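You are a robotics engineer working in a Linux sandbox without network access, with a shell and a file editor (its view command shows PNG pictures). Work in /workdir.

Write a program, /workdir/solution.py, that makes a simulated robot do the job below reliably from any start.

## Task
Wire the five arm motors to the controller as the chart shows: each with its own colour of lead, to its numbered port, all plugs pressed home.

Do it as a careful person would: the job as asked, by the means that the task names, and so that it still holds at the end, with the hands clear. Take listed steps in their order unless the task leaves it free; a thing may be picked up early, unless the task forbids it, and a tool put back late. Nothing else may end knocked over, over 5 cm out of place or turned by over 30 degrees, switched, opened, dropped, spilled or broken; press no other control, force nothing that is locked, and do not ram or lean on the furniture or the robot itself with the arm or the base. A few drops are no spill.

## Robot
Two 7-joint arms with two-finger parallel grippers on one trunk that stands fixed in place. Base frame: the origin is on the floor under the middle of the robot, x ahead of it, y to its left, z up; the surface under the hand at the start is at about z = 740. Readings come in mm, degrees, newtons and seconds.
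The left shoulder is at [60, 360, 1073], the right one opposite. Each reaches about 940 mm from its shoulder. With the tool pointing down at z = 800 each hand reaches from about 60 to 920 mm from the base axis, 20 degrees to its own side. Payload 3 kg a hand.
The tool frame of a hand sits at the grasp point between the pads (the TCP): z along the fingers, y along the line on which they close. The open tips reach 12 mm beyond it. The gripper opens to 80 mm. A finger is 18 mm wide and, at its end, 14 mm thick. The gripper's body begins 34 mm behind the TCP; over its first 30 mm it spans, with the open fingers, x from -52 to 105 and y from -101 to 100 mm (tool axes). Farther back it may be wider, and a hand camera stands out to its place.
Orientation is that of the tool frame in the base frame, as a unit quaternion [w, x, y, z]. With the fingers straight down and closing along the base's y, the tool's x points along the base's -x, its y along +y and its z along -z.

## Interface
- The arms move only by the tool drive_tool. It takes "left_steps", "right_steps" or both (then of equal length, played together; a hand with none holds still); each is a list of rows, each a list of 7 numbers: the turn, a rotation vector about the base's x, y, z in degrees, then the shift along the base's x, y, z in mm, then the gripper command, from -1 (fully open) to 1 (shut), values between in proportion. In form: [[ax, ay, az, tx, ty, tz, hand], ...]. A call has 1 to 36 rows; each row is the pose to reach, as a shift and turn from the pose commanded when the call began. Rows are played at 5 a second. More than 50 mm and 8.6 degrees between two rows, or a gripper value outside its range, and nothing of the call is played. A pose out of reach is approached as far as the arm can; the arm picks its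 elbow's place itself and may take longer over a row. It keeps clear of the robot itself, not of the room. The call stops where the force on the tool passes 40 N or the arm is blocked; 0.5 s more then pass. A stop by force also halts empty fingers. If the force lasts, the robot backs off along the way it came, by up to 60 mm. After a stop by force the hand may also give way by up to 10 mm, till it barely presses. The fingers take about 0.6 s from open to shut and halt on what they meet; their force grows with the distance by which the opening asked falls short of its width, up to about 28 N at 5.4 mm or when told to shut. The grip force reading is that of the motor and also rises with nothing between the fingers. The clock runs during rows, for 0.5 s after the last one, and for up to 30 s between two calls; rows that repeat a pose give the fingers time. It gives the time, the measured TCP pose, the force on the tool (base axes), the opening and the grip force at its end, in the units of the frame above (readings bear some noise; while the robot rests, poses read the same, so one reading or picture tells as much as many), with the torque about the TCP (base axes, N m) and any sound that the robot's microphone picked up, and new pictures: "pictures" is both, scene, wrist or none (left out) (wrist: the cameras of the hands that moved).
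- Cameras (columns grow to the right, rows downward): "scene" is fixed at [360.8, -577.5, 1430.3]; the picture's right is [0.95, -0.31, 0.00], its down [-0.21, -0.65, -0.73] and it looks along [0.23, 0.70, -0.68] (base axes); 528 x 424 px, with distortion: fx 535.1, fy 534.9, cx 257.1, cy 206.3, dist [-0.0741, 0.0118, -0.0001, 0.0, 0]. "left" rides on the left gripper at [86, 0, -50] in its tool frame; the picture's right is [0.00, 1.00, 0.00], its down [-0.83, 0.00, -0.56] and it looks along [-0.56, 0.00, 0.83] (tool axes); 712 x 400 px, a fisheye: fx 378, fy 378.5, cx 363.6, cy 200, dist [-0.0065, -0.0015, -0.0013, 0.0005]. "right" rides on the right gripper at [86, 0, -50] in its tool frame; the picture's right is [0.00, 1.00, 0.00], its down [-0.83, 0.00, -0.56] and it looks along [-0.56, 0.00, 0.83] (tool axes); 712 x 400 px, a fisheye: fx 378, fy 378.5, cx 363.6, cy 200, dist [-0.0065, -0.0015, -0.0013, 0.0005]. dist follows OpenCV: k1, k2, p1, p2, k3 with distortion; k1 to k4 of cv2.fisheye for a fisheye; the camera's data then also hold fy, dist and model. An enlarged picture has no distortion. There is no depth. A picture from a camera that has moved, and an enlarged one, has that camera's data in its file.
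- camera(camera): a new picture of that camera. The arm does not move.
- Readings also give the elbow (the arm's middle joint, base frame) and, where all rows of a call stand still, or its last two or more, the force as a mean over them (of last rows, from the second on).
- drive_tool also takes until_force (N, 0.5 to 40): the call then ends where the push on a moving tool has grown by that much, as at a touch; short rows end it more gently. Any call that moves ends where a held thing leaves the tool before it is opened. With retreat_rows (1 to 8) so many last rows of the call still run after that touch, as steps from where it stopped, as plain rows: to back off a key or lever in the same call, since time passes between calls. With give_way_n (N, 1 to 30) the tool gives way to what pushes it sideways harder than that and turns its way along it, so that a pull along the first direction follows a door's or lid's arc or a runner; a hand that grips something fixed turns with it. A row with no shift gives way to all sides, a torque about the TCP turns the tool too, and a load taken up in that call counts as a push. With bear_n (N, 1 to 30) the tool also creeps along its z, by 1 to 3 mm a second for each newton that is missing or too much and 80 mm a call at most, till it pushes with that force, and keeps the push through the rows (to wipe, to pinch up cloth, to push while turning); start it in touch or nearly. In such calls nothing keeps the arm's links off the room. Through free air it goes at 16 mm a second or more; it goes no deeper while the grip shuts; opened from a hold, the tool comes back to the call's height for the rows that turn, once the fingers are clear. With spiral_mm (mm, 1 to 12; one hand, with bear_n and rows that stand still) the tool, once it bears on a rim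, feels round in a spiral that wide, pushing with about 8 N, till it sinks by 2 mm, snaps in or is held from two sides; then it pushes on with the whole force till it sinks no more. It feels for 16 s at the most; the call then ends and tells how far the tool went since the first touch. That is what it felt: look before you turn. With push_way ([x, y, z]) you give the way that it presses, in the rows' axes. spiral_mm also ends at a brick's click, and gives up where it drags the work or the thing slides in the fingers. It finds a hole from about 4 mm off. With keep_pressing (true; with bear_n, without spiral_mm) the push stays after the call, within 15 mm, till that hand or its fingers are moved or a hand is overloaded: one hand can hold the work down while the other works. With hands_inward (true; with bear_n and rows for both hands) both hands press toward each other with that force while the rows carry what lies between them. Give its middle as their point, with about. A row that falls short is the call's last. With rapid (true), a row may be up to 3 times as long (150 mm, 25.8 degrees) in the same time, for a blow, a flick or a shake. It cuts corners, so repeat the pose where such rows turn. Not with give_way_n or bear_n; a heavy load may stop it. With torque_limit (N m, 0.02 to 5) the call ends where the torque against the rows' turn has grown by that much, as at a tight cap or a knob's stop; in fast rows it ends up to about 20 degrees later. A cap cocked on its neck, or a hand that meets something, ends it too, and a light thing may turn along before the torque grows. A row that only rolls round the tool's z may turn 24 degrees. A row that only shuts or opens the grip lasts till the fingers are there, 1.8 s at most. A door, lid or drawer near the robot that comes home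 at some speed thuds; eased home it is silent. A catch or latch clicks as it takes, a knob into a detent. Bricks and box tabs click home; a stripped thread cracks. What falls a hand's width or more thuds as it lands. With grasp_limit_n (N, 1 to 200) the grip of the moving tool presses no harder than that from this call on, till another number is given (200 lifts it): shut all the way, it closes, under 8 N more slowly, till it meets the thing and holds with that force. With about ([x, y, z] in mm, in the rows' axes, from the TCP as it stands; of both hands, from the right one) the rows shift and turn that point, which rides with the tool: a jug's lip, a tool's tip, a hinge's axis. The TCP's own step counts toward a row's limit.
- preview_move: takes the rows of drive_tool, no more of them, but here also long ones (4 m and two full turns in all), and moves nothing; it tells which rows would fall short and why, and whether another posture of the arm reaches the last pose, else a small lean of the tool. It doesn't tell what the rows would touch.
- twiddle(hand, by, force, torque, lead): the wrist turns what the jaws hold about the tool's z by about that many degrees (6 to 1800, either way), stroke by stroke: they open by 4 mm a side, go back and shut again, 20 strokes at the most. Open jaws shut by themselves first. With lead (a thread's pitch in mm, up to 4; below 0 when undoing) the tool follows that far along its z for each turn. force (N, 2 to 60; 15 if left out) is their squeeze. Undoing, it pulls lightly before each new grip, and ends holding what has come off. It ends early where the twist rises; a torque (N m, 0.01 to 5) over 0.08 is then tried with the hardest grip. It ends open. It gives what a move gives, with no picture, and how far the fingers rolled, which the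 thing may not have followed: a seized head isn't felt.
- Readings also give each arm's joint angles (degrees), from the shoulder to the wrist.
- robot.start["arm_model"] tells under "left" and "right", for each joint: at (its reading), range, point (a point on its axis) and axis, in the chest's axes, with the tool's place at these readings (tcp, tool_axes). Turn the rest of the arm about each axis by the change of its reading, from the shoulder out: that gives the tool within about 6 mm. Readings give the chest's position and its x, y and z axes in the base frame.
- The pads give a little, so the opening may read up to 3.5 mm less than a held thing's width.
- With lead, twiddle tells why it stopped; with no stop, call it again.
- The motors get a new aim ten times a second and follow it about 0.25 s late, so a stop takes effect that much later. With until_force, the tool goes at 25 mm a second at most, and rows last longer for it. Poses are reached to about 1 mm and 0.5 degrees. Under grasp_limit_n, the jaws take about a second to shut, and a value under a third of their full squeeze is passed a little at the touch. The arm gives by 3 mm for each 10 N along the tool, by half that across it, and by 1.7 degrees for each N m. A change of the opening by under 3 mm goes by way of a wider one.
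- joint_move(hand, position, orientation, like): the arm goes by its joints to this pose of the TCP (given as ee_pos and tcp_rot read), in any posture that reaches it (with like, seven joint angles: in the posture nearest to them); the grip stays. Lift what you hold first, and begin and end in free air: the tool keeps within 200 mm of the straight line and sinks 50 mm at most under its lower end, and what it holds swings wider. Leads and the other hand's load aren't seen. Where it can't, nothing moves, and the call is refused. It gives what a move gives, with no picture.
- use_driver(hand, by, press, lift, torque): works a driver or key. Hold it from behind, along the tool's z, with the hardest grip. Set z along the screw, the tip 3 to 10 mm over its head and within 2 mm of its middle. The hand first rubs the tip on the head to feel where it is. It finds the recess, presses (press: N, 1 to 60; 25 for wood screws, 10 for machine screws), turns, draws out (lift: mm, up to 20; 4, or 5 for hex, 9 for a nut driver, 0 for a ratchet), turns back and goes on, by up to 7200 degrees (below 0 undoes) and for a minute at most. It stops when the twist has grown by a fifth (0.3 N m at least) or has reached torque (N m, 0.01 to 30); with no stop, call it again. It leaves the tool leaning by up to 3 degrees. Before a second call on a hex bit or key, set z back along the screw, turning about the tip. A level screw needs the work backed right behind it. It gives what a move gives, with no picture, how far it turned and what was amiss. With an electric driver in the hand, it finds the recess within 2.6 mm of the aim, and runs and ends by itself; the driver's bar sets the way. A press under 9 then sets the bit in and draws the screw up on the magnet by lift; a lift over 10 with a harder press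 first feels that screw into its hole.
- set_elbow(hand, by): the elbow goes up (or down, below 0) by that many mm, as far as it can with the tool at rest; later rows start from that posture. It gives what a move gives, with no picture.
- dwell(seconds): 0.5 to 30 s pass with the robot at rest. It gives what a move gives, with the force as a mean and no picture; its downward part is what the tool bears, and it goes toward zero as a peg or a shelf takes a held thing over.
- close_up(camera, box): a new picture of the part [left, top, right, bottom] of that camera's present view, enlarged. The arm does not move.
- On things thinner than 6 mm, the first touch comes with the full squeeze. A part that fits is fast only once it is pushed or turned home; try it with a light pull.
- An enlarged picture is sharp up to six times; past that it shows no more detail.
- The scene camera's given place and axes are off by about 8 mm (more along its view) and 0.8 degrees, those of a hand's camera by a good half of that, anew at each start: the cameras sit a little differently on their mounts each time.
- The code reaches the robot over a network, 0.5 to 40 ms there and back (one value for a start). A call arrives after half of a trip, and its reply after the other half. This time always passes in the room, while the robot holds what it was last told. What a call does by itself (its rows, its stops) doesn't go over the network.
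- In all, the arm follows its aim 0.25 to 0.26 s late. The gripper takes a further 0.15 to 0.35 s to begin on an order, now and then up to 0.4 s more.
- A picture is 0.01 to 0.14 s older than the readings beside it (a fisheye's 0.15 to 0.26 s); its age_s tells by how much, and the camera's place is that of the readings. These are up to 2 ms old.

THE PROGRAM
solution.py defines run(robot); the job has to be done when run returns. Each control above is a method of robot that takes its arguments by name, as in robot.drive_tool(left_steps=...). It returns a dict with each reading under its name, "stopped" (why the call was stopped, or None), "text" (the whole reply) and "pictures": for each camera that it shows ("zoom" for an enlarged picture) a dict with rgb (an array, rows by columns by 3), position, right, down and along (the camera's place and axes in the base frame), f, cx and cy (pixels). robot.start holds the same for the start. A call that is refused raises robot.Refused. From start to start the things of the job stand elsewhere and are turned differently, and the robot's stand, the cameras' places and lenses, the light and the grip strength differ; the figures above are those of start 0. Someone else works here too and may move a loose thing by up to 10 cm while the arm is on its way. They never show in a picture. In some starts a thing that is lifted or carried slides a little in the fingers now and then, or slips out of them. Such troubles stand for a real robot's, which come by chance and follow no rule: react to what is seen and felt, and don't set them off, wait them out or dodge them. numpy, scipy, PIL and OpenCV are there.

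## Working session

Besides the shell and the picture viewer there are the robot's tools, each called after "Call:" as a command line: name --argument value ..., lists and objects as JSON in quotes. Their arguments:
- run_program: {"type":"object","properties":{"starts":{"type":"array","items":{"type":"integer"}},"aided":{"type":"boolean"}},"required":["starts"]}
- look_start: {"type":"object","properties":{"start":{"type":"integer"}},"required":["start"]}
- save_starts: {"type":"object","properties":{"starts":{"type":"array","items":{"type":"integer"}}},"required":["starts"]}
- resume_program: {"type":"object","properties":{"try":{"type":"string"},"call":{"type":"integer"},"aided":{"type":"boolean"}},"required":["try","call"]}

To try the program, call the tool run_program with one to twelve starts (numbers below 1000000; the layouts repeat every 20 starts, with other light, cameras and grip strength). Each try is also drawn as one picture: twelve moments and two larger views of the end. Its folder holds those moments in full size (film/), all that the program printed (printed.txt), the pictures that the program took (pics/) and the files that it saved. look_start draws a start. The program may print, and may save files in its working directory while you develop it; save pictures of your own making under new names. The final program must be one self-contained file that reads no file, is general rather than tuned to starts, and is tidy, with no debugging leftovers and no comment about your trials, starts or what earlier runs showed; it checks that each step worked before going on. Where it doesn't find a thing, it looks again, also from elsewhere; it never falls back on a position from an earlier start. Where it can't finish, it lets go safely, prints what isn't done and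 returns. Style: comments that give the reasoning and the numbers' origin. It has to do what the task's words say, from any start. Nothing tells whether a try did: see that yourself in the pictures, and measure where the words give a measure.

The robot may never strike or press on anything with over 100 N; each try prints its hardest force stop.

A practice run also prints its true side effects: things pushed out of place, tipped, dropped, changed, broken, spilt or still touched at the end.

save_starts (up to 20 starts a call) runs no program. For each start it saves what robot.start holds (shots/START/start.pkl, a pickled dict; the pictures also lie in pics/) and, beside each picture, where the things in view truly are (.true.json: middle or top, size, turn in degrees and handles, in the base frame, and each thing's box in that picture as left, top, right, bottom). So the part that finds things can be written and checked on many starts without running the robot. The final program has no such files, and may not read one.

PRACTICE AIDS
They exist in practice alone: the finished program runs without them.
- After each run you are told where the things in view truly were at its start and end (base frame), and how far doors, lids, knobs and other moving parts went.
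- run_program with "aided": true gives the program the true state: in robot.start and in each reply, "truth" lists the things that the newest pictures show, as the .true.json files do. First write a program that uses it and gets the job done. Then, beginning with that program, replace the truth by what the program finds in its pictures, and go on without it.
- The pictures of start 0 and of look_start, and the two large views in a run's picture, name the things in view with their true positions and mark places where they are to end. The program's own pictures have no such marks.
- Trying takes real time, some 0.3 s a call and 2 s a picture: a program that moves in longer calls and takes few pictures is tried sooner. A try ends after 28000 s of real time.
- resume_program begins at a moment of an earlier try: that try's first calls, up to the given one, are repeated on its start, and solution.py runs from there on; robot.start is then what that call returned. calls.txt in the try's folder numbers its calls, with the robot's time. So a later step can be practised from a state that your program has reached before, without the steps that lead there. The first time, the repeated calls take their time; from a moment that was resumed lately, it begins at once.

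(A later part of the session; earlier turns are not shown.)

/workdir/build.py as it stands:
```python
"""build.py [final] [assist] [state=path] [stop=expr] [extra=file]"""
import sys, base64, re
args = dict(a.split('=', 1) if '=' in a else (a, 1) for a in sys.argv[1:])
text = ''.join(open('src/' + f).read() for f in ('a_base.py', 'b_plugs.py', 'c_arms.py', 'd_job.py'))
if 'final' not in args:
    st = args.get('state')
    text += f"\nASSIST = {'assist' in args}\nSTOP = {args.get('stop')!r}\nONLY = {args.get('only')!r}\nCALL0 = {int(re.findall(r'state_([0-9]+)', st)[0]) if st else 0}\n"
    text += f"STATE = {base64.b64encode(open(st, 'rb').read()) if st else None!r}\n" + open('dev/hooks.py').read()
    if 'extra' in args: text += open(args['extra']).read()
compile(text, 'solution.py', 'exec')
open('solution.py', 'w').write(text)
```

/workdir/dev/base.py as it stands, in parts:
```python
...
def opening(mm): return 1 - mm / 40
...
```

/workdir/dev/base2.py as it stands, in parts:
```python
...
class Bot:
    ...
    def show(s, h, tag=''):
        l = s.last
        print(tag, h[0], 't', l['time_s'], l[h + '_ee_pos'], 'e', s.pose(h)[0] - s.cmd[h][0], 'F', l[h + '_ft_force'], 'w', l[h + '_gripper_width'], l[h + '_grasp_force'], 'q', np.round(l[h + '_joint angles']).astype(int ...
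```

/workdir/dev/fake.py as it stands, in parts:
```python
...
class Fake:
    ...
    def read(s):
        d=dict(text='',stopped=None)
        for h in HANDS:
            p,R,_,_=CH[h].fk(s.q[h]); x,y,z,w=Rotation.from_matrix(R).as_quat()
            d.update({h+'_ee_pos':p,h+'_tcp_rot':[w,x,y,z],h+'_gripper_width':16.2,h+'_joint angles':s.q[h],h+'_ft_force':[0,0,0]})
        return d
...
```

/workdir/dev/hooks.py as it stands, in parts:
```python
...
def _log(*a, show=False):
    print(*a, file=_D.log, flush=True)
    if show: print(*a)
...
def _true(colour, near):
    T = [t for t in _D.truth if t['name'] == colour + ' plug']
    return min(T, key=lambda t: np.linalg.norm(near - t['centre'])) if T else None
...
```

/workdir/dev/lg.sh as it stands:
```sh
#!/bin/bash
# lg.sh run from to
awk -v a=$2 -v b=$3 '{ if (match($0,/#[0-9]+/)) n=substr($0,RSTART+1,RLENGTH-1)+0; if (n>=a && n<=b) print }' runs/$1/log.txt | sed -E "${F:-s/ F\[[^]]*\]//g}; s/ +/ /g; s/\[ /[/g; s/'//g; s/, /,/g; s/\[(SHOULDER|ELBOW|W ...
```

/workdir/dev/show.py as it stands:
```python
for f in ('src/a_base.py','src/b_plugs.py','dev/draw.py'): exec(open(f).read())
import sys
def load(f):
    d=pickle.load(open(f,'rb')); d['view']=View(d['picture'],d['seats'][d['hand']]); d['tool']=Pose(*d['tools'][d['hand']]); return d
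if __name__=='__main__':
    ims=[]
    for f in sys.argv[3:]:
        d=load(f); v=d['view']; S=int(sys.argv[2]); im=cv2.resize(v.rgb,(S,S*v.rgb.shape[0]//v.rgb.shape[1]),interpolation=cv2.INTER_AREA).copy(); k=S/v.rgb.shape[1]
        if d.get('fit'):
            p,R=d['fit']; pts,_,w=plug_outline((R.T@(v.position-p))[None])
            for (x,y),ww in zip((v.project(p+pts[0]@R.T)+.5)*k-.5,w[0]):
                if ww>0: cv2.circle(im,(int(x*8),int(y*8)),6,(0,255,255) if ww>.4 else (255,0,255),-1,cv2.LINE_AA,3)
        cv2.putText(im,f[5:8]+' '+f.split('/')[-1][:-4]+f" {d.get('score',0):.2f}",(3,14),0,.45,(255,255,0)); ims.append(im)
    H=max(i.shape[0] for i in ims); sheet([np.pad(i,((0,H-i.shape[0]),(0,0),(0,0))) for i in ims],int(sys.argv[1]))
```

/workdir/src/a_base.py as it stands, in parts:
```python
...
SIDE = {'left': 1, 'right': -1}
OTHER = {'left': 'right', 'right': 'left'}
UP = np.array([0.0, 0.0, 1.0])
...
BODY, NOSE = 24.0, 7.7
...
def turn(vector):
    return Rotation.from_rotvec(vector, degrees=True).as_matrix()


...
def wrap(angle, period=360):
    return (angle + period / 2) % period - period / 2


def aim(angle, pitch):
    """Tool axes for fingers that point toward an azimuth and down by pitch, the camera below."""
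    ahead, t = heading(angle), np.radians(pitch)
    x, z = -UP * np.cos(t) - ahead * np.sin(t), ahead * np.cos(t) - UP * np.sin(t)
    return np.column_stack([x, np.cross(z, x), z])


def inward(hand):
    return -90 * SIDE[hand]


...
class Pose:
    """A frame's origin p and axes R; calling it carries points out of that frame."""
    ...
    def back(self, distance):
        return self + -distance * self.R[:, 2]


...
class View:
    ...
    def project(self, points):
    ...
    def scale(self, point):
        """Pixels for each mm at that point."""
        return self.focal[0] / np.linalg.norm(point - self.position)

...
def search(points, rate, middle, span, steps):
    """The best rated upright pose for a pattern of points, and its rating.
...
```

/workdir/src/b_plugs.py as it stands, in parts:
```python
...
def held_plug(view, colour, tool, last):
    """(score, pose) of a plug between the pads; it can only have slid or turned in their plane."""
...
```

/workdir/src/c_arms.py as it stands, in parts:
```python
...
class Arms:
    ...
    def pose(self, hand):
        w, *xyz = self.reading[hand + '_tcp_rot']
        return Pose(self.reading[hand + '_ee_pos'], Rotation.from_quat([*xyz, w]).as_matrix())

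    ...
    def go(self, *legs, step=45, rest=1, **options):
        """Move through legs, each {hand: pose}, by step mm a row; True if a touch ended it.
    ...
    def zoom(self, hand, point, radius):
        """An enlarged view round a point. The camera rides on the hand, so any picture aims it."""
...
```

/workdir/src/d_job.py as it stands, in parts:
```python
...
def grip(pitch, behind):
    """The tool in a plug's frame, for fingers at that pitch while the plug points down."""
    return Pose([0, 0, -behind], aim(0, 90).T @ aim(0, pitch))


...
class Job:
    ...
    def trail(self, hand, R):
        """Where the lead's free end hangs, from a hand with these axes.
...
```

View /workdir/m.png

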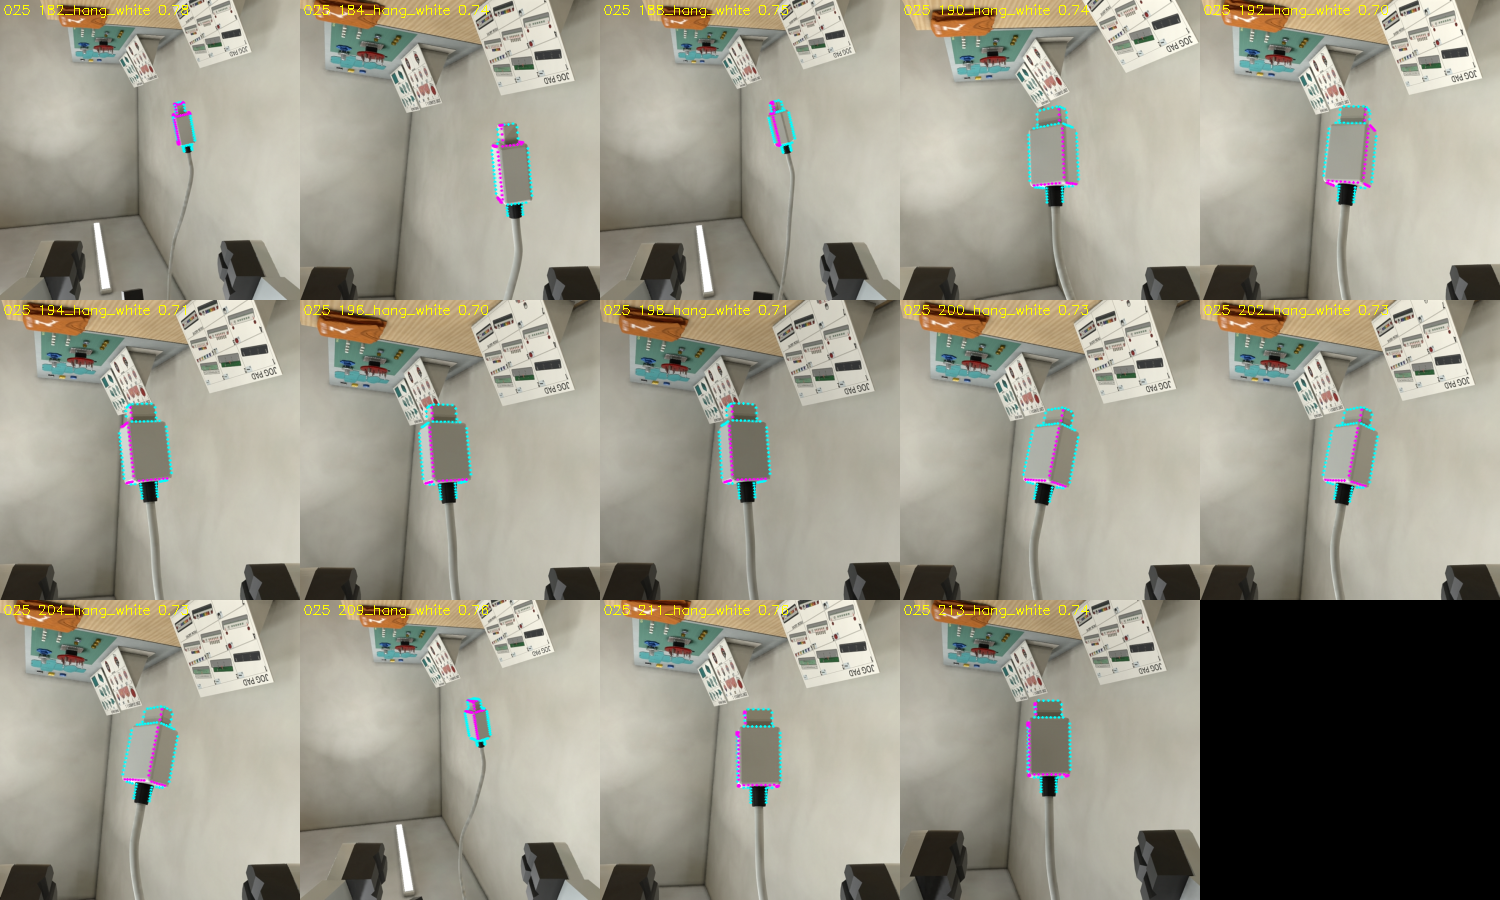

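```bash
cd /workdir && cat > dev/frozen.py <<'E'
import re,glob,sys,numpy as np
for f in sorted(glob.glob('runs/0[12]*/log.txt')):
    last=None; moved=None; pos={}
    for l in open(f):
        if l.startswith(('STEP','REGROUP')): last=None
        m=re.match(r' #(\d+) t([\d.]+)',l)
        if m:
            t=float(m[2])
            for h,p,q in re.findall(r'([lr]) \[([^\]]*)\] F\[[^\]]*\] w[\d.]+ q\[([^\]]*)\]',l):
                pos[h]=(np.array(eval(p)),np.array(q.split(),float))
        m=re.search(r'hang #(\d+).*true \[([^\]]*)\] yaw (-?\d+) tilt (\d+)',l)
        if m and len(pos)==2:
            hold=max(pos,key=lambda h:pos[h][0][2])
            cur=(np.array(eval(m[2])),int(m[3]),pos[hold],t)
            if last is not None:
                dh=np.linalg.norm(cur[2][0]-last[2][0]); dq=cur[2][1][6]-last[2][1][6]
                if dh>5 or abs(dq)>8:
                    dp=np.linalg.norm(cur[0]-last[0]); dy=(cur[1]-last[1]+90)%180-90
                    print(f[5:16],m[1],'FROZEN' if dp<1.8 and abs(dy)<3 else 'ok    ',f'holder {dh:.0f} dq7 {dq:.0f} plug {dp:.0f} dyaw {dy} dt {t-last[3]:.1f} z {cur[0][2]}')
            last=cur
E
python3 dev/frozen.py > /tmp/fr.txt; grep -c ok /tmp/fr.txt; grep FROZEN /tmp/fr.txt; grep -E "^02[345]" /tmp/fr.txt | grep ok | head -50
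```

```text
85
020_start20 82 FROZEN holder 15 dq7 14 plug 0 dyaw 0 dt 4.8 z 997.0
022_start23 96 FROZEN holder 39 dq7 -66 plug 0 dyaw 0 dt 7.3 z 1197.0
025_start46 184 FROZEN holder 61 dq7 -87 plug 0 dyaw 0 dt 9.0 z 1202.0
025_start46 192 FROZEN holder 17 dq7 28 plug 0 dyaw 0 dt 5.6 z 1198.0
025_start46 196 FROZEN holder 19 dq7 -23 plug 0 dyaw 0 dt 5.7 z 1197.0
025_start46 198 FROZEN holder 17 dq7 -26 plug 0 dyaw 0 dt 5.4 z 1197.0
025_start46 202 FROZEN holder 32 dq7 52 plug 0 dyaw 0 dt 6.1 z 1199.0
025_start46 204 FROZEN holder 32 dq7 48 plug 0 dyaw 0 dt 6.3 z 1199.0
023_start22 25 ok     holder 45 dq7 -21 plug 42 dyaw -22 dt 7.3 z 998.0
023_start22 41 ok     holder 34 dq7 -77 plug 20 dyaw -80 dt 7.8 z 1197.0
023_start23 25 ok     holder 15 dq7 92 plug 68 dyaw 79 dt 8.8 z 996.0
023_start23 78 ok     holder 62 dq7 -48 plug 38 dyaw 47 dt 8.1 z 998.0
023_start23 96 ok     holder 35 dq7 -55 plug 25 dyaw 62 dt 8.7 z 1194.0
023_start26 25 ok     holder 28 dq7 33 plug 22 dyaw 27 dt 7.2 z 999.0
023_start26 35 ok     holder 36 dq7 -72 plug 93 dyaw 72 dt 8.9 z 1023.0
023_start26 57 ok     holder 38 dq7 -94 plug 39 dyaw 83 dt 9.1 z 1197.0
023_start26 68 ok     holder 46 dq7 82 plug 33 dyaw -70 dt 8.9 z 999.0
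023_start26 87 ok     holder 130 dq7 -117 plug 94 dyaw -63 dt 10.0 z 1251.0
023_start28 26 ok     holder 34 dq7 28 plug 26 dyaw 23 dt 7.8 z 999.0
023_start28 36 ok     holder 34 dq7 -75 plug 93 dyaw 73 dt 8.6 z 1022.0
023_start28 61 ok     holder 54 dq7 -66 plug 27 dyaw 65 dt 7.8 z 1199.0
023_start28 79 ok     holder 63 dq7 -91 plug 27 dyaw 89 dt 9.0 z 998.0
023_start28 93 ok     holder 120 dq7 -66 plug 91 dyaw 84 dt 9.1 z 1275.0
024_start21 29 ok     holder 13 dq7 22 plug 5 dyaw 20 dt 5.2 z 997.0
024_start21 39 ok     holder 56 dq7 -5 plug 119 dyaw 18 dt 6.0 z 992.0
024_start21 65 ok     holder 85 dq7 -91 plug 51 dyaw 88 dt 8.6 z 1191.0
024_start23 26 ok     holder 57 dq7 75 plug 21 dyaw 55 dt 7.6 z 991.0
024_start23 58 ok     holder 65 dq7 89 plug 34 dyaw 72 dt 9.0 z 1198.0
024_start23 60 ok     holder 18 dq7 -47 plug 13 dyaw 49 dt 6.0 z 1198.0
024_start26 26 ok     holder 15 dq7 32 plug 16 dyaw 28 dt 7.0 z 998.0
024_start26 36 ok     holder 70 dq7 -7 plug 126 dyaw 30 dt 6.6 z 990.0
024_start26 62 ok     holder 66 dq7 -99 plug 22 dyaw -86 dt 8.5 z 1196.0
024_start26 64 ok     holder 30 dq7 38 plug 10 dyaw -34 dt 5.6 z 1197.0
024_start28 27 ok     holder 1 dq7 27 plug 29 dyaw 26 dt 6.5 z 997.0
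024_start28 39 ok     holder 57 dq7 -5 plug 133 dyaw 21 dt 6.7 z 992.0
024_start28 61 ok     holder 67 dq7 -88 plug 20 dyaw -90 dt 8.7 z 1198.0
024_start28 63 ok     holder 24 dq7 27 plug 6 dyaw -27 dt 5.3 z 1198.0
025_start40 26 ok     holder 9 dq7 23 plug 27 dyaw -20 dt 6.7 z 997.0
025_start40 37 ok     holder 20 dq7 -38 plug 33 dyaw -35 dt 10.5 z 995.0
025_start40 39 ok     holder 15 dq7 26 plug 8 dyaw 24 dt 5.3 z 996.0
025_start40 57 ok     holder 69 dq7 -79 plug 27 dyaw -84 dt 8.6 z 1197.0
025_start40 93 ok     holder 10 dq7 -15 plug 27 dyaw -18 dt 6.8 z 997.0
025_start40 109 ok     holder 35 dq7 -59 plug 10 dyaw -73 dt 8.5 z 1197.0
025_start40 153 ok     holder 9 dq7 -21 plug 32 dyaw -33 dt 7.3 z 995.0
025_start40 170 ok     holder 37 dq7 -68 plug 15 dyaw -82 dt 9.1 z 1196.0
025_start40 194 ok     holder 23 dq7 -56 plug 27 dyaw -59 dt 7.7 z 1195.0
025_start40 330 ok     holder 12 dq7 23 plug 11 dyaw -22 dt 6.8 z 1199.0
025_start46 27 ok     holder 10 dq7 20 plug 34 dyaw -21 dt 6.1 z 997.0
025_start46 46 ok     holder 27 dq7 36 plug 25 dyaw -36 dt 7.0 z 1197.0
025_start46 93 ok     holder 21 dq7 -23 plug 16 dyaw -22 dt 6.9 z 998.0
025_start46 110 ok     holder 30 dq7 -58 plug 15 dyaw -69 dt 8.4 z 1197.0
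025_start46 153 ok     holder 12 dq7 26 plug 23 dyaw 23 dt 7.3 z 996.0
025_start46 164 ok     holder 24 dq7 -30 plug 57 dyaw 32 dt 12.5 z 991.0
025_start46 166 ok     holder 29 dq7 15 plug 35 dyaw -16 dt 5.5 z 996.0
025_start46 190 ok     holder 64 dq7 -93 plug 23 dyaw -88 dt 9.2 z 1198.0
025_start46 194 ok     holder 12 dq7 20 plug 3 dyaw -46 dt 5.3 z 1197.0
025_start46 200 ok     holder 17 dq7 -25 plug 5 dyaw 69 dt 5.4 z 1199.0
025_start46 211 ok     holder 64 dq7 -108 plug 19 dyaw -67 dt 9.7 z 1199.0
```

```bash
cd /workdir && F='s/xx//' W=260 dev/lg.sh 022_start23 90 106; echo; F='s/xx//' W=260 dev/lg.sh 020_start20 76 92; echo;  F='s/ q\[[^]]*\]//g' W=260 dev/lg.sh 025_start46 181 205 | grep -v hang
```

```text
 #90 t160.0 n1 l [480.1,14.4,1058.3] F[-1.0,-1.0,-0.5] w16.4 q[34 -6 0 134 47 40 -90]
 #91 t161.2 n1 r [479.9,0.4,1040.0] F[0.4,1.2,0.4] w44.2 q[19 -3 12 136 81 45 -119]
 #92 t162.9 n6 l [479.2,60.2,1122.5] F[0.5,-0.6,0.0] w16.4 q[31 -15 -3 134 41 51 -86] r [480.3,-48.2,1073.4] F[-0.2,0.2,0.6] w44.2 q[16 -10 9 139 74 52 -115]
STEP #92 t162.9 green {left: rear,right: None}  22:08:46
 #93 t167.1 n18 l [439.6,45.1,1398.1] F[0.9,0.2,0.4] w16.4 q[28 -12 3 88 17 93 -55] r [416.0,-10.3,1239.1] F[-0.6,-1.1,-0.2] w54.3 q[23 -32 13 143 90 42 -99]
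 hang #94 0.68 guess [440. 90. 1198.] c [424.6 89.1 1197.7] yaw 56 tilt 17 | true [423.0,82.0,1197.0] yaw 58 tilt 16
 #95 t174.4 n22 l [403.1,59.8,1398.2] F[0.2,0.5,0.8] w16.4 q[32 0 0 68 19 123 -121] r [424.6,27.7,1238.1] F[-0.8,-1.2,-0.2] w54.3 q[22 -27 18 137 82 38 -87]
 hang #96 0.72 guess [439.8 87.7 1197.7] c [423.8 81.3 1196.6] yaw 62 tilt 16 | true [423.0,82.0,1197.0] yaw 58 tilt 16
 #97 t181.7 n27 l [467.5,80.8,1398.5] F[0.0,0.6,0.9] w16.4 q[20 -18 9 94 9 84 -20] r [428.7,56.0,1260.1] F[0.6,-0.9,-0.3] w54.3 q[12 -21 27 121 40 51 -63]
 hang #98 0.72 guess [439.4 92.1 1197.7] c [427.8 103.2 1194.5] yaw -85 tilt 17 | true [428.0,102.0,1195.0] yaw -82 tilt 17
 #99 t189.2 n28 l [404.3,59.4,1401.3] F[-0.4,-0.1,-0.5] w16.4 q[31 1 1 66 19 124 -121] r [426.7,28.5,1238.1] F[-0.4,0.5,0.8] w54.3 q[22 -26 18 136 80 38 -82]
 hang #100 0.72 guess [440.2 87.6 1197.6] c [432.8 95.9 1198.3] yaw -13 tilt 17 | true [432.0,94.0,1198.0] yaw -14 tilt 18
 #101 t191.6 n2 r [426.2,48.1,1232.2] F[-0.3,0.5,0.6] w54.3 q[23 -23 18 134 81 40 -85]
 hang #102 0.70 guess [432.8 95.9 1198.3] c [433.3 94.3 1198.1] yaw -13 tilt 15 | true [433.0,92.0,1198.0] yaw -13 tilt 18
 #103 t195.1 n8 r [433.6,91.9,1210.5] F[0.0,0.1,0.5] w54.3 q[24 -15 22 129 80 34 -84]
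 #104 t196.4 n1 r [433.6,91.8,1210.5] F[-0.2,0.6,0.0] w16.6 q[24 -15 22 129 80 34 -84]
STEP #104 t196.4 green {left: rear,right: slant}  22:09:57
 held #105 0.83 moved [0.8 -0.5 -1.9] [0.3 -1.2 -0.5] c [432.7 92.3 1198.3] yaw -13 tilt 16 | true [432.0,91.0,1198.0] yaw -13 tilt 17
 held #106 0.54 moved [2. 0. -1.6] [0.3 0.9 -0.1] c [401.7 58.5 1387.2] yaw -72 tilt 20 | true [399.0,58.0,1386.0] yaw -72 tilt 20

 #76 t133.6 n1 l [549.6,296.5,754.4] F[-0.6,0.1,-0.5] w16.1 q[18 29 -8 136 15 16 -73]
STEP #76 t133.6 green {left: any,right: None}  21:27:18
 #77 t140.6 n32 l [450.5,-44.1,1242.1] F[0.2,0.2,0.1] w16.1 q[38 -9 4 108 16 68 -53] r [450.6,-103.3,1037.6] F[-0.8,0.5,-0.5] w54.1 q[9 -11 5 149 87 66 -135]
 hang #78 0.75 guess [450.8 -0. 998. ] c [427.6 15.6 987.9] yaw 60 tilt 9 | true [429.0,15.0,988.0] yaw 24 tilt 9
 #79 t146.7 n18 l [422.6,-57.6,1252.3] F[-0.9,0.4,-0.5] w16.1 q[39 -1 3 94 20 89 -97] r [449.8,-64.6,982.2] F[0.5,-0.8,-0.3] w54.1 q[9 11 4 147 105 90 -153]
 hang #80 0.76 guess [451.6 -0.9 997.9] c [452. -6.5 998.5] yaw -28 tilt 9 | true [452.0,-8.0,997.0] yaw -25 tilt 8
 #81 t151.5 n14 l [437.6,-57.7,1251.9] F[1.7,-0.5,0.5] w16.1 q[38 -2 3 97 20 82 -83] r [450.3,-65.1,985.7] F[0.5,-0.2,0.1] w54.1 q[9 9 4 147 103 86 -148]
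 hang #82 0.45 guess [452. -0.3 997.9] c [451.6 -9.6 996.9] yaw 11 tilt 11 | true [452.0,-8.0,997.0] yaw -25 tilt 8
REGROUP #82 t151.5 green setbacks 1 afresh False {left: any,right: None} 
 #83 t154.0 n1 r [450.3,-65.1,985.8] F[0.0,0.1,0.3] w34.3 q[9 9 4 147 103 86 -148]
 #84 t158.6 n20 r [600.9,-260.4,1079.6] F[0.8,0.7,0.1] w34.3 q[5 0 5 117 0 63 -80]
STEP #84 t158.6 green {left: any,right: None}  21:28:14
 #85 t163.3 n21 l [470.1,-40.7,1241.6] F[-0.1,-0.3,0.1] w16.1 q[35 -9 7 110 10 62 -27] r [451.3,-103.6,1038.2] F[-0.8,0.2,0.0] w54.3 q[15 -11 -1 149 86 66 -135]
 hang #86 0.75 guess [450.8 -0. 998. ] c [441. 6.7 985.4] yaw 46 tilt 8 | true [441.0,2.0,985.0] yaw 47 tilt 7
 #87 t169.1 n16 l [449.3,-54.7,1254.2] F[-0.2,0.4,-0.4] w16.1 q[37 -6 4 102 18 73 -61] r [450.9,-64.4,994.8] F[0.1,0.1,0.7] w54.3 q[16 3 -1 147 100 78 -144]
 hang #88 0.75 guess [451.7 0.7 997.9] c [443.8 1.7 997.8] yaw 12 tilt 8 | true [444.0,2.0,998.0] yaw 14 tilt 7
 #89 t171.3 n2 r [442.9,-48.6,991.8] F[-0.2,0.0,-0.5] w54.3 q[17 5 0 147 104 79 -146]
 hang #90 0.80 guess [443.8 1.7 997.8] c [443.7 2.1 998.3] yaw 12 tilt 7 | true [444.0,2.0,998.0] yaw 14 tilt 7
 #91 t174.9 n8 r [442.2,2.2,988.9] F[-0.9,0.4,0.0] w54.3 q[20 8 4 144 110 76 -147]
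 #92 t176.4 n1 r [442.2,2.2,988.8] F[0.6,0.1,0.3] w16.4 q[20 8 4 144 110 76 -147]
STEP #92 t176.4 green {left: any,right: side}  21:28:51

 #181 t349.0 n18 l [408.5,36.0,1248.8] F[0.8,0.1,-0.6] w54.1 e379 r [438.9,-55.3,1398.7] F[-1.1,0.9,-0.7] w16.0 e-348
 #183 t358.0 n24 l [426.0,-29.3,1242.0] F[0.0,0.2,-0.2] w54.1 e351 r [417.8,-112.4,1395.1] F[-0.9,-0.4,-0.2] w16.0 e-318
REGROUP #184 t358.0 white setbacks 1 afresh False {left: None,right: rear} 
 #185 t361.3 n1 l [426.0,-29.3,1242.0] F[0.4,0.2,0.8] w34.1 e351
 #186 t365.4 n18 l [630.9,239.5,1078.6] F[-0.1,0.2,0.3] w34.1 e341
STEP #186 t365.4 white {left: None,right: rear}  23:45:41
 #187 t370.3 n22 l [409.7,37.7,1248.1] F[-0.3,-1.4,0.8] w54.2 e376 r [426.9,-57.1,1398.5] F[-0.5,-0.3,0.6] w16.0 e-341
 #189 t379.5 n25 l [422.9,-29.9,1240.6] F[0.1,0.2,-0.1] w54.2 e348 r [424.3,-121.1,1397.5] F[-0.3,0.1,-0.3] w16.0 e-299
 #191 t385.1 n15 l [427.4,-29.5,1241.9] F[-0.3,0.5,0.0] w54.2 e344 r [409.1,-112.6,1396.9] F[-0.6,0.0,0.0] w16.0 e-321
 #193 t390.4 n14 l [425.9,-31.3,1241.9] F[0.6,1.1,-0.1] w54.2 e344 r [400.9,-104.2,1396.2] F[0.1,-1.4,-0.3] w16.0 e-334
 #195 t396.1 n15 l [427.2,-31.6,1244.2] F[-0.1,0.4,0.5] w54.2 e343 r [413.7,-118.0,1397.4] F[-0.8,-0.5,0.3] w16.0 e-315
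 #197 t401.5 n15 l [428.0,-32.4,1243.1] F[-0.3,0.1,0.6] w54.2 e342 r [429.4,-124.9,1398.5] F[-0.1,0.2,-0.2] w16.0 e-299
 #199 t406.9 n15 l [427.7,-30.7,1243.1] F[0.3,0.4,-0.2] w54.2 e344 r [446.5,-125.2,1397.8] F[0.1,-0.7,-0.1] w16.0 e-290
 #201 t413.0 n18 l [426.8,-31.8,1243.0] F[-0.2,-0.4,0.2] w54.2 e347 r [416.0,-116.1,1397.1] F[-1.3,-0.2,-0.6] w16.0 e-322
 #203 t419.3 n19 l [426.1,-30.7,1242.1] F[-0.6,-0.5,-0.2] w54.2 e345 r [401.6,-87.5,1396.3] F[-0.6,0.7,-0.5] w16.0 e-345
 #205 t425.6 n19 l [426.4,-31.0,1242.5] F[0.5,0.5,0.9] w54.2 e345 r [414.3,-56.2,1395.6] F[0.6,0.0,0.4] w16.0 e-353
REGROUP #205 t425.6 white setbacks 2 afresh False {left: None,right: rear} 
```

```bash
cd /workdir && cat > /tmp/exp_freeze.py <<'E'

_take = Job.take
def take(self, hand, kind):
    if kind != 'slant': return _take(self, hand, kind)
    arms, holder = self.arms, OTHER[hand]
    place, bearing = [440, 90 * SIDE[holder], 1190], -76 * SIDE[hand]
    spot = Pose(place, aim(bearing, 90))
    R = aim(inward(holder), 70)
    arms.opening[hand] = 54
    arms.go({holder: Pose(spot.p - self.trail(holder, R), R), hand: (spot @ grip(20, 10)).back(140)}, rest=8)
    def truth():
        arms.zoom(hand, spot.p, 100); t = _true(self.colour, spot.p); return np.array(t['centre']), t['yaw']
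    for k, tug in enumerate([0, 0, 0, 20, 0, 20, 0, 0, 20, 20, 0, 8, 0, 8, 8, 0]):
        arms.reading = arms.robot.dwell(seconds=5)
        c, yaw = truth()
        a = 30 * (1, -1, -1, 1)[k % 4]
        goal = Pose(c, turn(a * UP)) @ Pose(-c) @ arms.pose(holder)
        if tug: arms.go({holder: goal + tug * UP}, {holder: goal}, step=25, rest=8)
        else: arms.go({holder: goal}, step=25, rest=8)
        c2, yaw2 = truth()
        _log('EXP', k, 'tug', tug, 'turn', a, 'plug', c2 - c, wrap(yaw2 - yaw, 180), show=True)
    raise KeyboardInterrupt
Job.take = take
E
python3 build.py only=white extra=/tmp/exp_freeze.py; cat /tmp/h.py; python3 /tmp/h.py | tail -70
```

```text
exec(open('dev/show.py').read().split("if __name__")[0])
_fit=fit_plug; E={}
for f in sorted(glob.glob('runs/0[12]*/*_held_*.pkl')):
    d=load(f)
    if 'kind' not in d or not isinstance(d.get('last'),tuple): continue
    last=Pose(*d['last']); R={}
    def fit_plug(view,colour,seeds,slack,shows):
        R['stay']=_fit(view,colour,[d['tool']@last],slack,shows); R['tight']=_fit(view,colour,[d['tool']@last],[2,1,2,2,6,2],shows); R['all']=_fit(view,colour,seeds,slack,shows); return R['all']
    held_plug(d['view'],d['colour'],d['tool'],last); R['last']=(0,d['tool']@last)
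    T=[t for t in d['truth'] if t['name']==d['colour']+' plug']
    if not T: continue
    t=min(T,key=lambda t:np.linalg.norm(d['tool'].p-t['centre']))
    R['rule']=R['tight'] if R['tight'][0]>R['all'][0]-.08 else R['all']
    R['rule2']=R['stay'] if R['stay'][0]>R['all'][0]-.08 else R['all']
    line=''
    for k,(s,q) in R.items():
        e=np.linalg.norm(q([0,0,-8])-t['centre']); dt=np.degrees(np.arccos(-q.R[2,2]))-t.get('tilt',0)
        E.setdefault((d['kind'][d['hand']],k),[]).append((e,abs(dt))); line+=f' {k} {s:.2f} {e:.1f} {dt:.0f};'
    if E[d['kind'][d['hand']],'rule'][-1][0]>2.5 or E[d['kind'][d['hand']],'rule'][-1][1]>6: print(f[5:],d['kind'][d['hand']],line)
for k in sorted(E): e=np.array(E[k]); print(k,len(e),'mean %.2f %.1f  max %.1f %.0f'%(*e.mean(0),*e.max(0)))
011_start0/033_held_white.pkl side  stay 0.20 3.6 -0; tight 0.18 3.4 -2; all 0.66 3.5 -3; last 0.00 3.1 -2; rule 0.66 3.5 -3; rule2 0.66 3.5 -3;
013_start0/044_held_white.pkl rear  stay 0.28 3.5 -1; tight 0.28 2.8 -1; all 0.44 6.4 15; last 0.00 2.6 -2; rule 0.44 6.4 15; rule2 0.44 6.4 15;
013_start0/051_held_white.pkl slant  stay 0.65 3.0 -0; tight 0.59 3.3 1; all 0.66 3.0 1; last 0.00 3.1 -2; rule 0.59 3.3 1; rule2 0.65 3.0 -0;
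018_start20/039_held_yellow.pkl rear  stay 0.34 2.4 -4; tight 0.27 5.3 -5; all 0.49 9.7 19; last 0.00 6.0 -2; rule 0.49 9.7 19; rule2 0.49 9.7 19;
020_start20/047_held_yellow.pkl slant  stay 0.69 1.2 4; tight 0.64 2.6 1; all 0.71 1.2 4; last 0.00 4.1 -1; rule 0.64 2.6 1; rule2 0.69 1.2 4;
021_start21/099_held_green.pkl rear  stay 0.57 2.3 -2; tight 0.48 1.0 -1; all 0.57 2.5 -3; last 0.00 0.3 -0; rule 0.57 2.5 -3; rule2 0.57 2.3 -2;
021_start21/101_held_green.pkl rear  stay 0.78 2.5 -2; tight 0.78 2.5 -2; all 0.78 2.5 -2; last 0.00 2.6 -2; rule 0.78 2.5 -2; rule2 0.78 2.5 -2;
022_start23/106_held_green.pkl rear  stay 0.54 3.0 -0; tight 0.41 0.7 -1; all 0.54 3.0 -0; last 0.00 0.6 0; rule 0.54 3.0 -0; rule2 0.54 3.0 -0;
022_start26/054_held_yellow.pkl rear  stay 0.56 2.6 -1; tight 0.48 0.9 -1; all 0.58 3.1 -2; last 0.00 1.0 1; rule 0.58 3.1 -2; rule2 0.56 2.6 -1;
022_start26/056_held_yellow.pkl rear  stay 0.75 2.4 -3; tight 0.73 2.8 -3; all 0.75 2.4 -3; last 0.00 2.9 -3; rule 0.73 2.8 -3; rule2 0.75 2.4 -3;
023_start26/048_held_white.pkl side  stay 0.53 2.0 5; tight 0.58 1.1 1; all 0.68 5.3 -3; last 0.00 0.6 -0; rule 0.68 5.3 -3; rule2 0.68 5.3 -3;
023_start28/073_held_white.pkl rear  stay 0.55 3.7 6; tight 0.47 6.7 20; all 0.57 5.4 -1; last 0.00 7.2 17; rule 0.57 5.4 -1; rule2 0.55 3.7 6;
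025_start40/178_held_white.pkl rear  stay 0.33 10.9 2; tight 0.29 9.2 -0; all 0.37 7.1 11; last 0.00 9.1 -1; rule 0.29 9.2 -0; rule2 0.33 10.9 2;
025_start40/338_held_blue.pkl slant  stay 0.67 0.8 3; tight 0.52 1.3 -1; all 0.68 0.7 12; last 0.00 2.6 -1; rule 0.68 0.7 12; rule2 0.67 0.8 3;
025_start40/339_held_blue.pkl rear  stay 0.52 2.9 -3; tight 0.34 1.1 -1; all 0.53 2.9 -3; last 0.00 1.2 -1; rule 0.53 2.9 -3; rule2 0.52 2.9 -3;
025_start40/341_held_blue.pkl rear  stay 0.73 3.4 -3; tight 0.73 3.3 -3; all 0.73 3.1 -2; last 0.00 3.2 -3; rule 0.73 3.3 -3; rule2 0.73 3.4 -3;
025_start40/348_held_blue.pkl slant  stay 0.74 1.0 -13; tight 0.74 0.9 -13; all 0.79 1.3 -3; last 0.00 0.6 -13; rule 0.74 0.9 -13; rule2 0.74 1.0 -13;
025_start46/058_held_yellow.pkl rear  stay 0.75 3.4 -2; tight 0.75 3.2 -1; all 0.75 3.4 -2; last 0.00 2.9 -2; rule 0.75 3.2 -1; rule2 0.75 3.4 -2;
025_start46/120_held_green.pkl rear  stay 0.47 2.2 -0; tight 0.28 0.5 -1; all 0.48 2.9 0; last 0.00 0.8 -1; rule 0.48 2.9 0; rule2 0.47 2.2 -0;
('rear', 'all') 54 mean 2.52 2.3  max 9.7 19
('rear', 'last') 54 mean 2.28 2.4  max 9.1 17
('rear', 'rule') 54 mean 2.13 1.9  max 9.7 19
('rear', 'rule2') 54 mean 2.18 2.1  max 10.9 19
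('rear', 'stay') 54 mean 2.40 2.1  max 10.9 19
('rear', 'tight') 54 mean 2.24 2.4  max 9.2 20
('side', 'all') 31 mean 1.58 1.5  max 5.3 13
('side', 'last') 31 mean 2.58 1.2  max 6.2 4
('side', 'rule') 31 mean 1.46 0.7  max 5.3 4
('side', 'rule2') 31 mean 1.50 0.8  max 5.3 4
('side', 'stay') 31 mean 1.78 0.9  max 5.9 7
('side', 'tight') 31 mean 2.32 1.0  max 5.9 5
('slant', 'all') 52 mean 1.09 2.8  max 3.0 12
('slant', 'last') 52 mean 1.64 3.1  max 4.5 13
('slant', 'rule') 52 mean 1.12 2.9  max 3.3 13
('slant', 'rule2') 52 mean 1.02 2.9  max 3.0 13
('slant', 'stay') 52 mean 1.01 2.7  max 3.0 13
('slant', 'tight') 52 mean 1.22 2.3  max 3.3 13
```

Call:
run_program --starts '[46,40]' --aided true

```text
start 46: the program ran to its end; ended at 303 s after 124 calls; force stops 0; side effects: white motor lead a is still touched; picture: runs/026_start46/film.png
truly, at the start (base frame, mm): red motor lead middle [626.0, 261.0, 744.0]; red plug middle [632.0, 182.0, 746.0], turned 24.0 degrees; red plug middle [671.0, 184.0, 746.0], turned 16.0 degrees; yellow motor lead middle [708.0, -384.0, 743.0]; yellow plug middle [654.0, -318.0, 746.0], turned 24.0 degrees; yellow plug middle [695.0, -300.0, 746.0], turned 24.0 degrees; green motor lead middle [574.0, 241.0, 745.0]; green plug middle [542.0, 158.0, 746.0], turned -8.0 degrees; green plug middle [586.0, 161.0, 746.0], turned -8.0 degrees; blue motor lead middle [595.0, -353.0, 743.0]; blue plug middle [560.0, -275.0, 746.0], turned 9.0 degrees; blue plug middle [604.0, -268.0, 746.0], turned 9.0 degrees; white motor lead middle [730.0, 288.0, 743.0]; white plug middle [710.0, 206.0, 746.0], turned 2.0 degrees; white plug middle [754.0, 207.0, 746.0], turned 2.0 degrees; rumpled club t-shirt middle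 [610.0, -571.0, 777.0]
truly, at the end (base frame, mm): red motor lead middle [624.0, 261.0, 744.0]; red plug middle [632.0, 182.0, 746.0], turned 24.0 degrees; red plug middle [670.0, 185.0, 746.0], turned 19.0 degrees; yellow motor lead middle [708.0, -384.0, 743.0]; yellow plug middle [654.0, -318.0, 746.0], turned 24.0 degrees; yellow plug middle [695.0, -300.0, 746.0], turned 24.0 degrees; green motor lead middle [573.0, 241.0, 745.0]; green plug middle [542.0, 158.0, 746.0], turned -8.0 degrees; green plug middle [586.0, 161.0, 746.0], turned -8.0 degrees; blue motor lead middle [595.0, -353.0, 743.0]; blue plug middle [560.0, -275.0, 746.0], turned 9.0 degrees; blue plug middle [604.0, -268.0, 746.0], turned 9.0 degrees; white motor lead middle [465.0, -91.0, 1333.0]; white plug middle [440.0, -49.0, 1385.0], turned 0.0 degrees; white plug middle [464.0, -80.0, 1199.0], turned -76.0 degrees
  calibrated (array([581.1, -59.9, 789.9]), np.float64(0.04), {'left': array([-2.4,  4.4, -4.6, -0. ,  0.1,  0.1]), 'right': array([ 2.2,  3.2, -1.3, -0.1, -0.1, -0.3])}) from [573.3 -60.  790. ] in 3.3s
  chart [815.5 -94.3 739.9] WAr2 SHy4 ELg1 WRb5 GRw3
white lead: no plug is seen hanging
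REGROUP #39 t96.5 white setbacks 1 afresh False {'left': None, 'right': 'any'} []
EXP 0 tug 0 turn 30 plug [0. 0. 0.] 0.0
EXP 1 tug 0 turn -30 plug [0. 0. 0.] 0.0
EXP 2 tug 0 turn -30 plug [0. 0. 0.] 0.0
EXP 3 tug 20 turn 30 plug [-3.  0. -1.] -1.0
EXP 4 tug 0 turn 30 plug [0. 0. 0.] 0.0
EXP 5 tug 20 turn -30 plug [-1. -1.  0.] 1.0
EXP 6 tug 0 turn -30 plug [0. 0. 0.] 0.0
EXP 7 tug 0 turn 30 plug [0. 0. 0.] 0.0
EXP 8 tug 20 turn 30 plug [ 0.  0. -1.] 29.0
EXP 9 tug 20 turn -30 plug [1. 0. 1.] -30.0
EXP 10 tug 0 turn -30 plug [0. 0. 0.] 0.0
EXP 11 tug 8 turn 30 plug [-1. -1. -1.] 0.0
EXP 12 tug 0 turn 30 plug [0. 0. 0.] 0.0
EXP 13 tug 8 turn -30 plug [-1.  1.  1.] 0.0
EXP 14 tug 8 turn -30 plug [1. 1. 0.] -30.0
EXP 15 tug 0 turn 30 plug [ 0. -1. -1.] 30.0
stopped by hook
END #124 t302.8 real 620s cpu 66s []

start 40: the program ran to its end; ended at 233 s after 107 calls; force stops 0; side effects: white motor lead a is still touched; picture: runs/026_start40/film.png
truly, at the start (base frame, mm): red motor lead middle [683.0, 361.0, 743.0]; red plug middle [641.0, 287.0, 746.0], turned -14.0 degrees; red plug middle [684.0, 276.0, 746.0], turned -15.0 degrees; yellow motor lead middle [700.0, -257.0, 743.0]; yellow plug middle [644.0, -193.0, 746.0], turned 26.0 degrees; yellow plug middle [684.0, -174.0, 746.0], turned 26.0 degrees; green motor lead middle [503.0, 362.0, 743.0]; green plug middle [510.0, 277.0, 746.0], turned 21.0 degrees; green plug middle [552.0, 293.0, 746.0], turned 20.0 degrees; blue motor lead middle [529.0, -159.0, 743.0]; blue plug middle [465.0, -104.0, 746.0], turned 35.0 degrees; blue plug middle [501.0, -79.0, 746.0], turned 35.0 degrees; white motor lead middle [779.0, 315.0, 743.0]; white plug middle [777.0, 230.0, 746.0],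 turned 14.0 degrees; white plug middle [820.0, 240.0, 746.0], turned 14.0 degrees; rumpled club t-shirt middle [610.0, -471.0, 777.0]
truly, at the end (base frame, mm): red motor lead middle [681.0, 362.0, 743.0]; red plug middle [641.0, 287.0, 746.0], turned -14.0 degrees; red plug middle [683.0, 277.0, 746.0], turned -11.0 degrees; yellow motor lead middle [700.0, -257.0, 743.0]; yellow plug middle [644.0, -193.0, 746.0], turned 26.0 degrees; yellow plug middle [684.0, -174.0, 746.0], turned 26.0 degrees; green motor lead middle [503.0, 362.0, 743.0]; green plug middle [510.0, 277.0, 746.0], turned 21.0 degrees; green plug middle [552.0, 293.0, 746.0], turned 20.0 degrees; blue motor lead middle [529.0, -159.0, 743.0]; blue plug middle [465.0, -104.0, 746.0], turned 35.0 degrees; blue plug middle [501.0, -79.0, 746.0], turned 35.0 degrees; white motor lead middle [440.0, 91.0, 1330.0]; white plug middle [439.0, 49.0, 1385.0], turned 180.0 degrees; white plug middle [419.0, 91.0, 1197.0], turned 31.0 degrees
  calibrated (array([581. ,  40.3, 789.8]), np.float64(-0.11), {'left': array([-2.8, -0.3,  3.8, -0.4, -0.1,  0.2]), 'right': array([ 4. ,  0.7, -3.7, -0.1, -0.1, -0.2])}) from [581.3  33.3 790. ] in 3.3s
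  chart [767.7 -22.9 739.8] WAr2 SHy4 ELg1 WRb5 GRw3
EXP 0 tug 0 turn 30 plug [0. 0. 0.] 0.0
EXP 1 tug 0 turn -30 plug [0. 0. 0.] 0.0
EXP 2 tug 0 turn -30 plug [0. 0. 0.] 0.0
EXP 3 tug 20 turn 30 plug [ 1.  2. -1.] -2.0
EXP 4 tug 0 turn 30 plug [0. 0. 0.] 0.0
EXP 5 tug 20 turn -30 plug [0. 1. 0.] 0.0
EXP 6 tug 0 turn -30 plug [ 1. -1.  0.] -30.0
EXP 7 tug 0 turn 30 plug [0. 0. 0.] 0.0
EXP 8 tug 20 turn 30 plug [ 0. -1. -1.] 60.0
EXP 9 tug 20 turn -30 plug [0. 1. 1.] -30.0
EXP 10 tug 0 turn -30 plug [0. 0. 0.] 0.0
EXP 11 tug 8 turn 30 plug [ 0. -1.  0.] 0.0
EXP 12 tug 0 turn 30 plug [0. 0. 0.] 0.0
EXP 13 tug 8 turn -30 plug [0. 0. 0.] 0.0
EXP 14 tug 8 turn -30 plug [-1.  0. -1.] -30.0
EXP 15 tug 0 turn 30 plug [0. 0. 0.] 0.0
stopped by hook
END #107 t233.1 real 450s cpu 27s []
```

```bash
cd /workdir && cat > /tmp/h2.py <<'E'
exec(open('dev/show.py').read().split("if __name__")[0])
prev=None
for f in sorted(glob.glob('runs/02*/*_held_*.pkl')):
    d=load(f)
    if 'kind' not in d or not isinstance(d.get('last'),tuple) or d['kind'][d['hand']]!='rear': continue
    key=(f.split('/')[1],d['colour'],d['hand']); n=int(f.split('/')[2][:3])
    last=Pose(*d['last'])
    if prev and prev[0]==key and n-prev[2]<6: last=prev[1]
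    prev=(key,last,n)
    view,tool=d['view'],d['tool']
    s,q=held_plug(view,d['colour'],tool,last)
    T=[t for t in d['truth'] if t['name']==d['colour']+' plug']
    if not T: continue
    t=min(T,key=lambda t:np.linalg.norm(d['tool'].p-t['centre']))
    ends=np.array([[0,0,-BODY],[0,0,0.]])
    mv=np.linalg.norm(view.project(q(ends))-view.project((tool@last)(ends)),axis=-1)/view.scale(q.p)
    e=lambda q: (q([0,0,-8])-t['centre'])@tool.R
    tl=lambda q: np.degrees(np.arccos(-q.R[2,2]))-t.get('tilt',0)
    print(f[5:-4].replace('_held',''),f'{s:.2f} moved {mv} | last {e(tool@last)} {tl(tool@last):.0f} | fit {e(q)} {tl(q):.0f}')
E
python3 /tmp/h2.py
```

```text
020_start20/038_yellow 0.65 moved [1.9 0.9] | last [-0.2 -0.4  1.3] -0 | fit [-0.2  0.1  0.2] -3
020_start20/048_yellow 0.52 moved [1.3 0.5] | last [-0.4 -0.2  1.4] -0 | fit [-0.7 -0.1  0.9] -2
020_start20/050_yellow 0.72 moved [1.3 0.8] | last [-0.2  0.1  1.6] -0 | fit [-1.  -0.   1.3] -2
020_start20/101_green 0.47 moved [0.5 0.5] | last [-0.  -0.1  0.5] -1 | fit [-1.8 -0.4  2.3] -3
021_start21/050_yellow 0.51 moved [2.4 0.5] | last [-0.3  0.4 -0.1] -6 | fit [-1.8  0.1  2.5] -3
021_start21/052_yellow 0.75 moved [2.3 0.1] | last [-0.2 -0.3 -0.5] 0 | fit [-1.7 -0.4  1.6] -1
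021_start21/099_green 0.57 moved [0.6 0.4] | last [-0.2 -0.1  0.1] -0 | fit [-2.1  0.3  1.3] -3
021_start21/101_green 0.78 moved [0.6 0.5] | last [-0.   0.5  0.4] 0 | fit [-2.1  0.5  1.4] -2
021_start21/161_white 0.43 moved [1.1 0.8] | last [-0.2 -0.1 -1. ] -0 | fit [-0.9  0.3  0.3] -1
021_start21/163_white 0.44 moved [0.2 0.1] | last [ 0.2  0.1 -0.8] -1 | fit [-1.4  0.2  0.5] -0
022_start23/050_yellow 0.55 moved [1.3 0.8] | last [ 1.3 -0.5 -1.4] -0 | fit [-2.2 -0.9  2. ] -3
022_start23/052_yellow 0.77 moved [1.2 0.7] | last [ 1.9  0.5 -1.4] -0 | fit [-1.2 -0.2  1.3] -2
022_start23/106_green 0.54 moved [0.8 0.1] | last [ 0.2  0.3 -0.4] 0 | fit [ 2.1  0.4 -2. ] -0
022_start23/108_green 0.64 moved [0.5 0.4] | last [-0.   0.  -0.8] -0 | fit [-1.5 -0.3  0.5] -0
022_start26/054_yellow 0.58 moved [0.8 0.6] | last [ 0.4 -0.5 -0.7] 1 | fit [-2.3 -0.4  2. ] -2
022_start26/056_yellow 0.74 moved [1.  0.7] | last [ 0.5  0.2 -0.9] 0 | fit [-1.6  0.5  1.5] -2
022_start26/109_green 0.59 moved [0.5 0.4] | last [ 0.4 -0.  -0.6] 1 | fit [-1.9 -0.2  1. ] -3
022_start26/111_green 0.47 moved [1.6 2.5] | last [ 3.  -0.3 -1.2] -10 | fit [-2.1 -0.1  1.5] -1
023_start22/047_white 0.48 moved [0.9 0.5] | last [ 1.6  0.1 -1.3] 0 | fit [ 2.6 -0.5 -2.2] 1
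023_start22/049_white 0.44 moved [1.5 0.5] | last [ 1.6  0.1 -1. ] -1 | fit [ 2.1  0.5 -2. ] 1
023_start23/102_white 0.54 moved [4.2 0.8] | last [ 6.9 -0.3 -1.7] 16 | fit [0.9 0.2 0.3] 2
023_start26/062_white 0.51 moved [3.  0.7] | last [ 6.  -0.2 -2. ] 16 | fit [1.1 0.4 0.5] 1
023_start28/073_white 0.57 moved [0.6 2.9] | last [ 5.1 -0.3 -5.1] 17 | fit [ 4.5 -0.4 -3. ] -1
024_start21/073_white 0.69 moved [3.  1.8] | last [-1.5 -0.2  3.5] -1 | fit [-0.6  0.4  0.4] -1
024_start21/076_white 0.65 moved [3. 2.] | last [-1.6 -0.3  3.9] -0 | fit [-1.  -0.6  0.8] -0
024_start23/064_white 0.62 moved [1.9 0.9] | last [ 0.9 -0.4 -1.8] 0 | fit [-0.8 -0.5  0.7] 0
024_start23/066_white 0.60 moved [1.5 1.1] | last [ 1.1  0.6 -1.6] -1 | fit [-1.5 -0.2  1.1] 1
024_start26/071_white 0.74 moved [1.2 0.9] | last [ 0.5 -0.4 -0.8] 0 | fit [-0.2 -0.5  0.8] -1
024_start26/074_white 0.71 moved [1.4 0.8] | last [-0.1 -0.1 -1.3] -1 | fit [-2.3  0.3  1.1] -2
024_start28/067_white 0.76 moved [5.6 1.5] | last [-1.8 -0.5 -0.5] -10 | fit [-0.6 -0.7  1.5] -0
024_start28/070_white 0.64 moved [5.4 1.7] | last [-1.9 -0.6 -1.2] 9 | fit [-1.   0.2  1. ] -0
025_start40/064_yellow 0.71 moved [0.3 0.4] | last [ 1.5 -0.1 -0.5] -1 | fit [-1.3  0.   1.1] -3
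025_start40/067_yellow 0.75 moved [1.  0.9] | last [ 1.3  0.3 -0.9] -0 | fit [-1.8  1.1  1.5] -3
025_start40/115_green 0.42 moved [0.5 0.4] | last [ 1.1  0.1 -0.8] -1 | fit [-1.7  0.4  0.8] -3
025_start40/117_green 0.50 moved [0.7 0.6] | last [ 1.   0.2 -0.5] 0 | fit [-1.9  0.7  1.4] 1
025_start40/176_white 0.51 moved [1.9 0.6] | last [ 1.8  0.3 -1.5] -0 | fit [ 6.8 -0.5 -5.8] 2
025_start40/178_white 0.38 moved [5.4 1.2] | last [ 2.2  0.5 -1.3] 1 | fit [ 4.1  0.4 -5.4] 12
025_start40/200_white 0.59 moved [2.6 0.8] | last [ 6.2 -1.2 -5.4] 2 | fit [-0.2 -0.3  0.1] 0
025_start40/202_white 0.50 moved [1.2 0.6] | last [ 7.  -1.2 -5.4] 2 | fit [ 7.1 -0.6 -5.2] 2
025_start40/339_blue 0.53 moved [1.9 1.1] | last [ 0.6  0.4 -0.9] -1 | fit [-1.7  0.3  2.3] -3
025_start40/341_blue 0.73 moved [2.2 1.2] | last [-0.1 -0.1 -1.1] -2 | fit [-2.4  0.4  2.1] -2
025_start46/056_yellow 0.50 moved [1.  0.6] | last [ 0.5  0.1 -0.8] -0 | fit [-1.9 -0.3  1.8] -2
025_start46/058_yellow 0.75 moved [0.3 0.3] | last [ 0.5 -0.3 -0.7] 0 | fit [-3.  -0.5  1.9] -2
025_start46/118_green 0.45 moved [1.1 1.1] | last [ 0.6  0.3 -0.7] -1 | fit [-0.7 -0.2  1.4] -4
025_start46/120_green 0.48 moved [0.6 0.2] | last [ 0.4 -0.5 -0.5] -1 | fit [-2.1 -0.5  1.9] 0
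025_start46/217_white 0.75 moved [0.7 0.4] | last [-0.2  0.2 -0.5] 0 | fit [-1.2  0.4  0.7] -1
025_start46/220_white 0.73 moved [0.5 0.2] | last [ 0.3 -0.  -0.4] -0 | fit [-1.5 -0.2  1.3] -1
025_start46/273_red 0.61 moved [0.7 0.6] | last [ 0.1  0.2 -0.5] 0 | fit [-1.8 -0.3  1.3] -2
025_start46/275_red 0.47 moved [0.5 0.3] | last [ 0.8  0.1 -0.5] -0 | fit [-1.4 -0.2  1.6] -2
025_start46/331_blue 0.49 moved [0.4 0.3] | last [ 0.6 -0.3 -1.3] -1 | fit [-0.  -0.2 -0.5] -1
025_start46/333_blue 0.44 moved [1.1 0.3] | last [ 1.4 -0.1 -1.7] -1 | fit [-1.9 -0.2  1.4] 1
```

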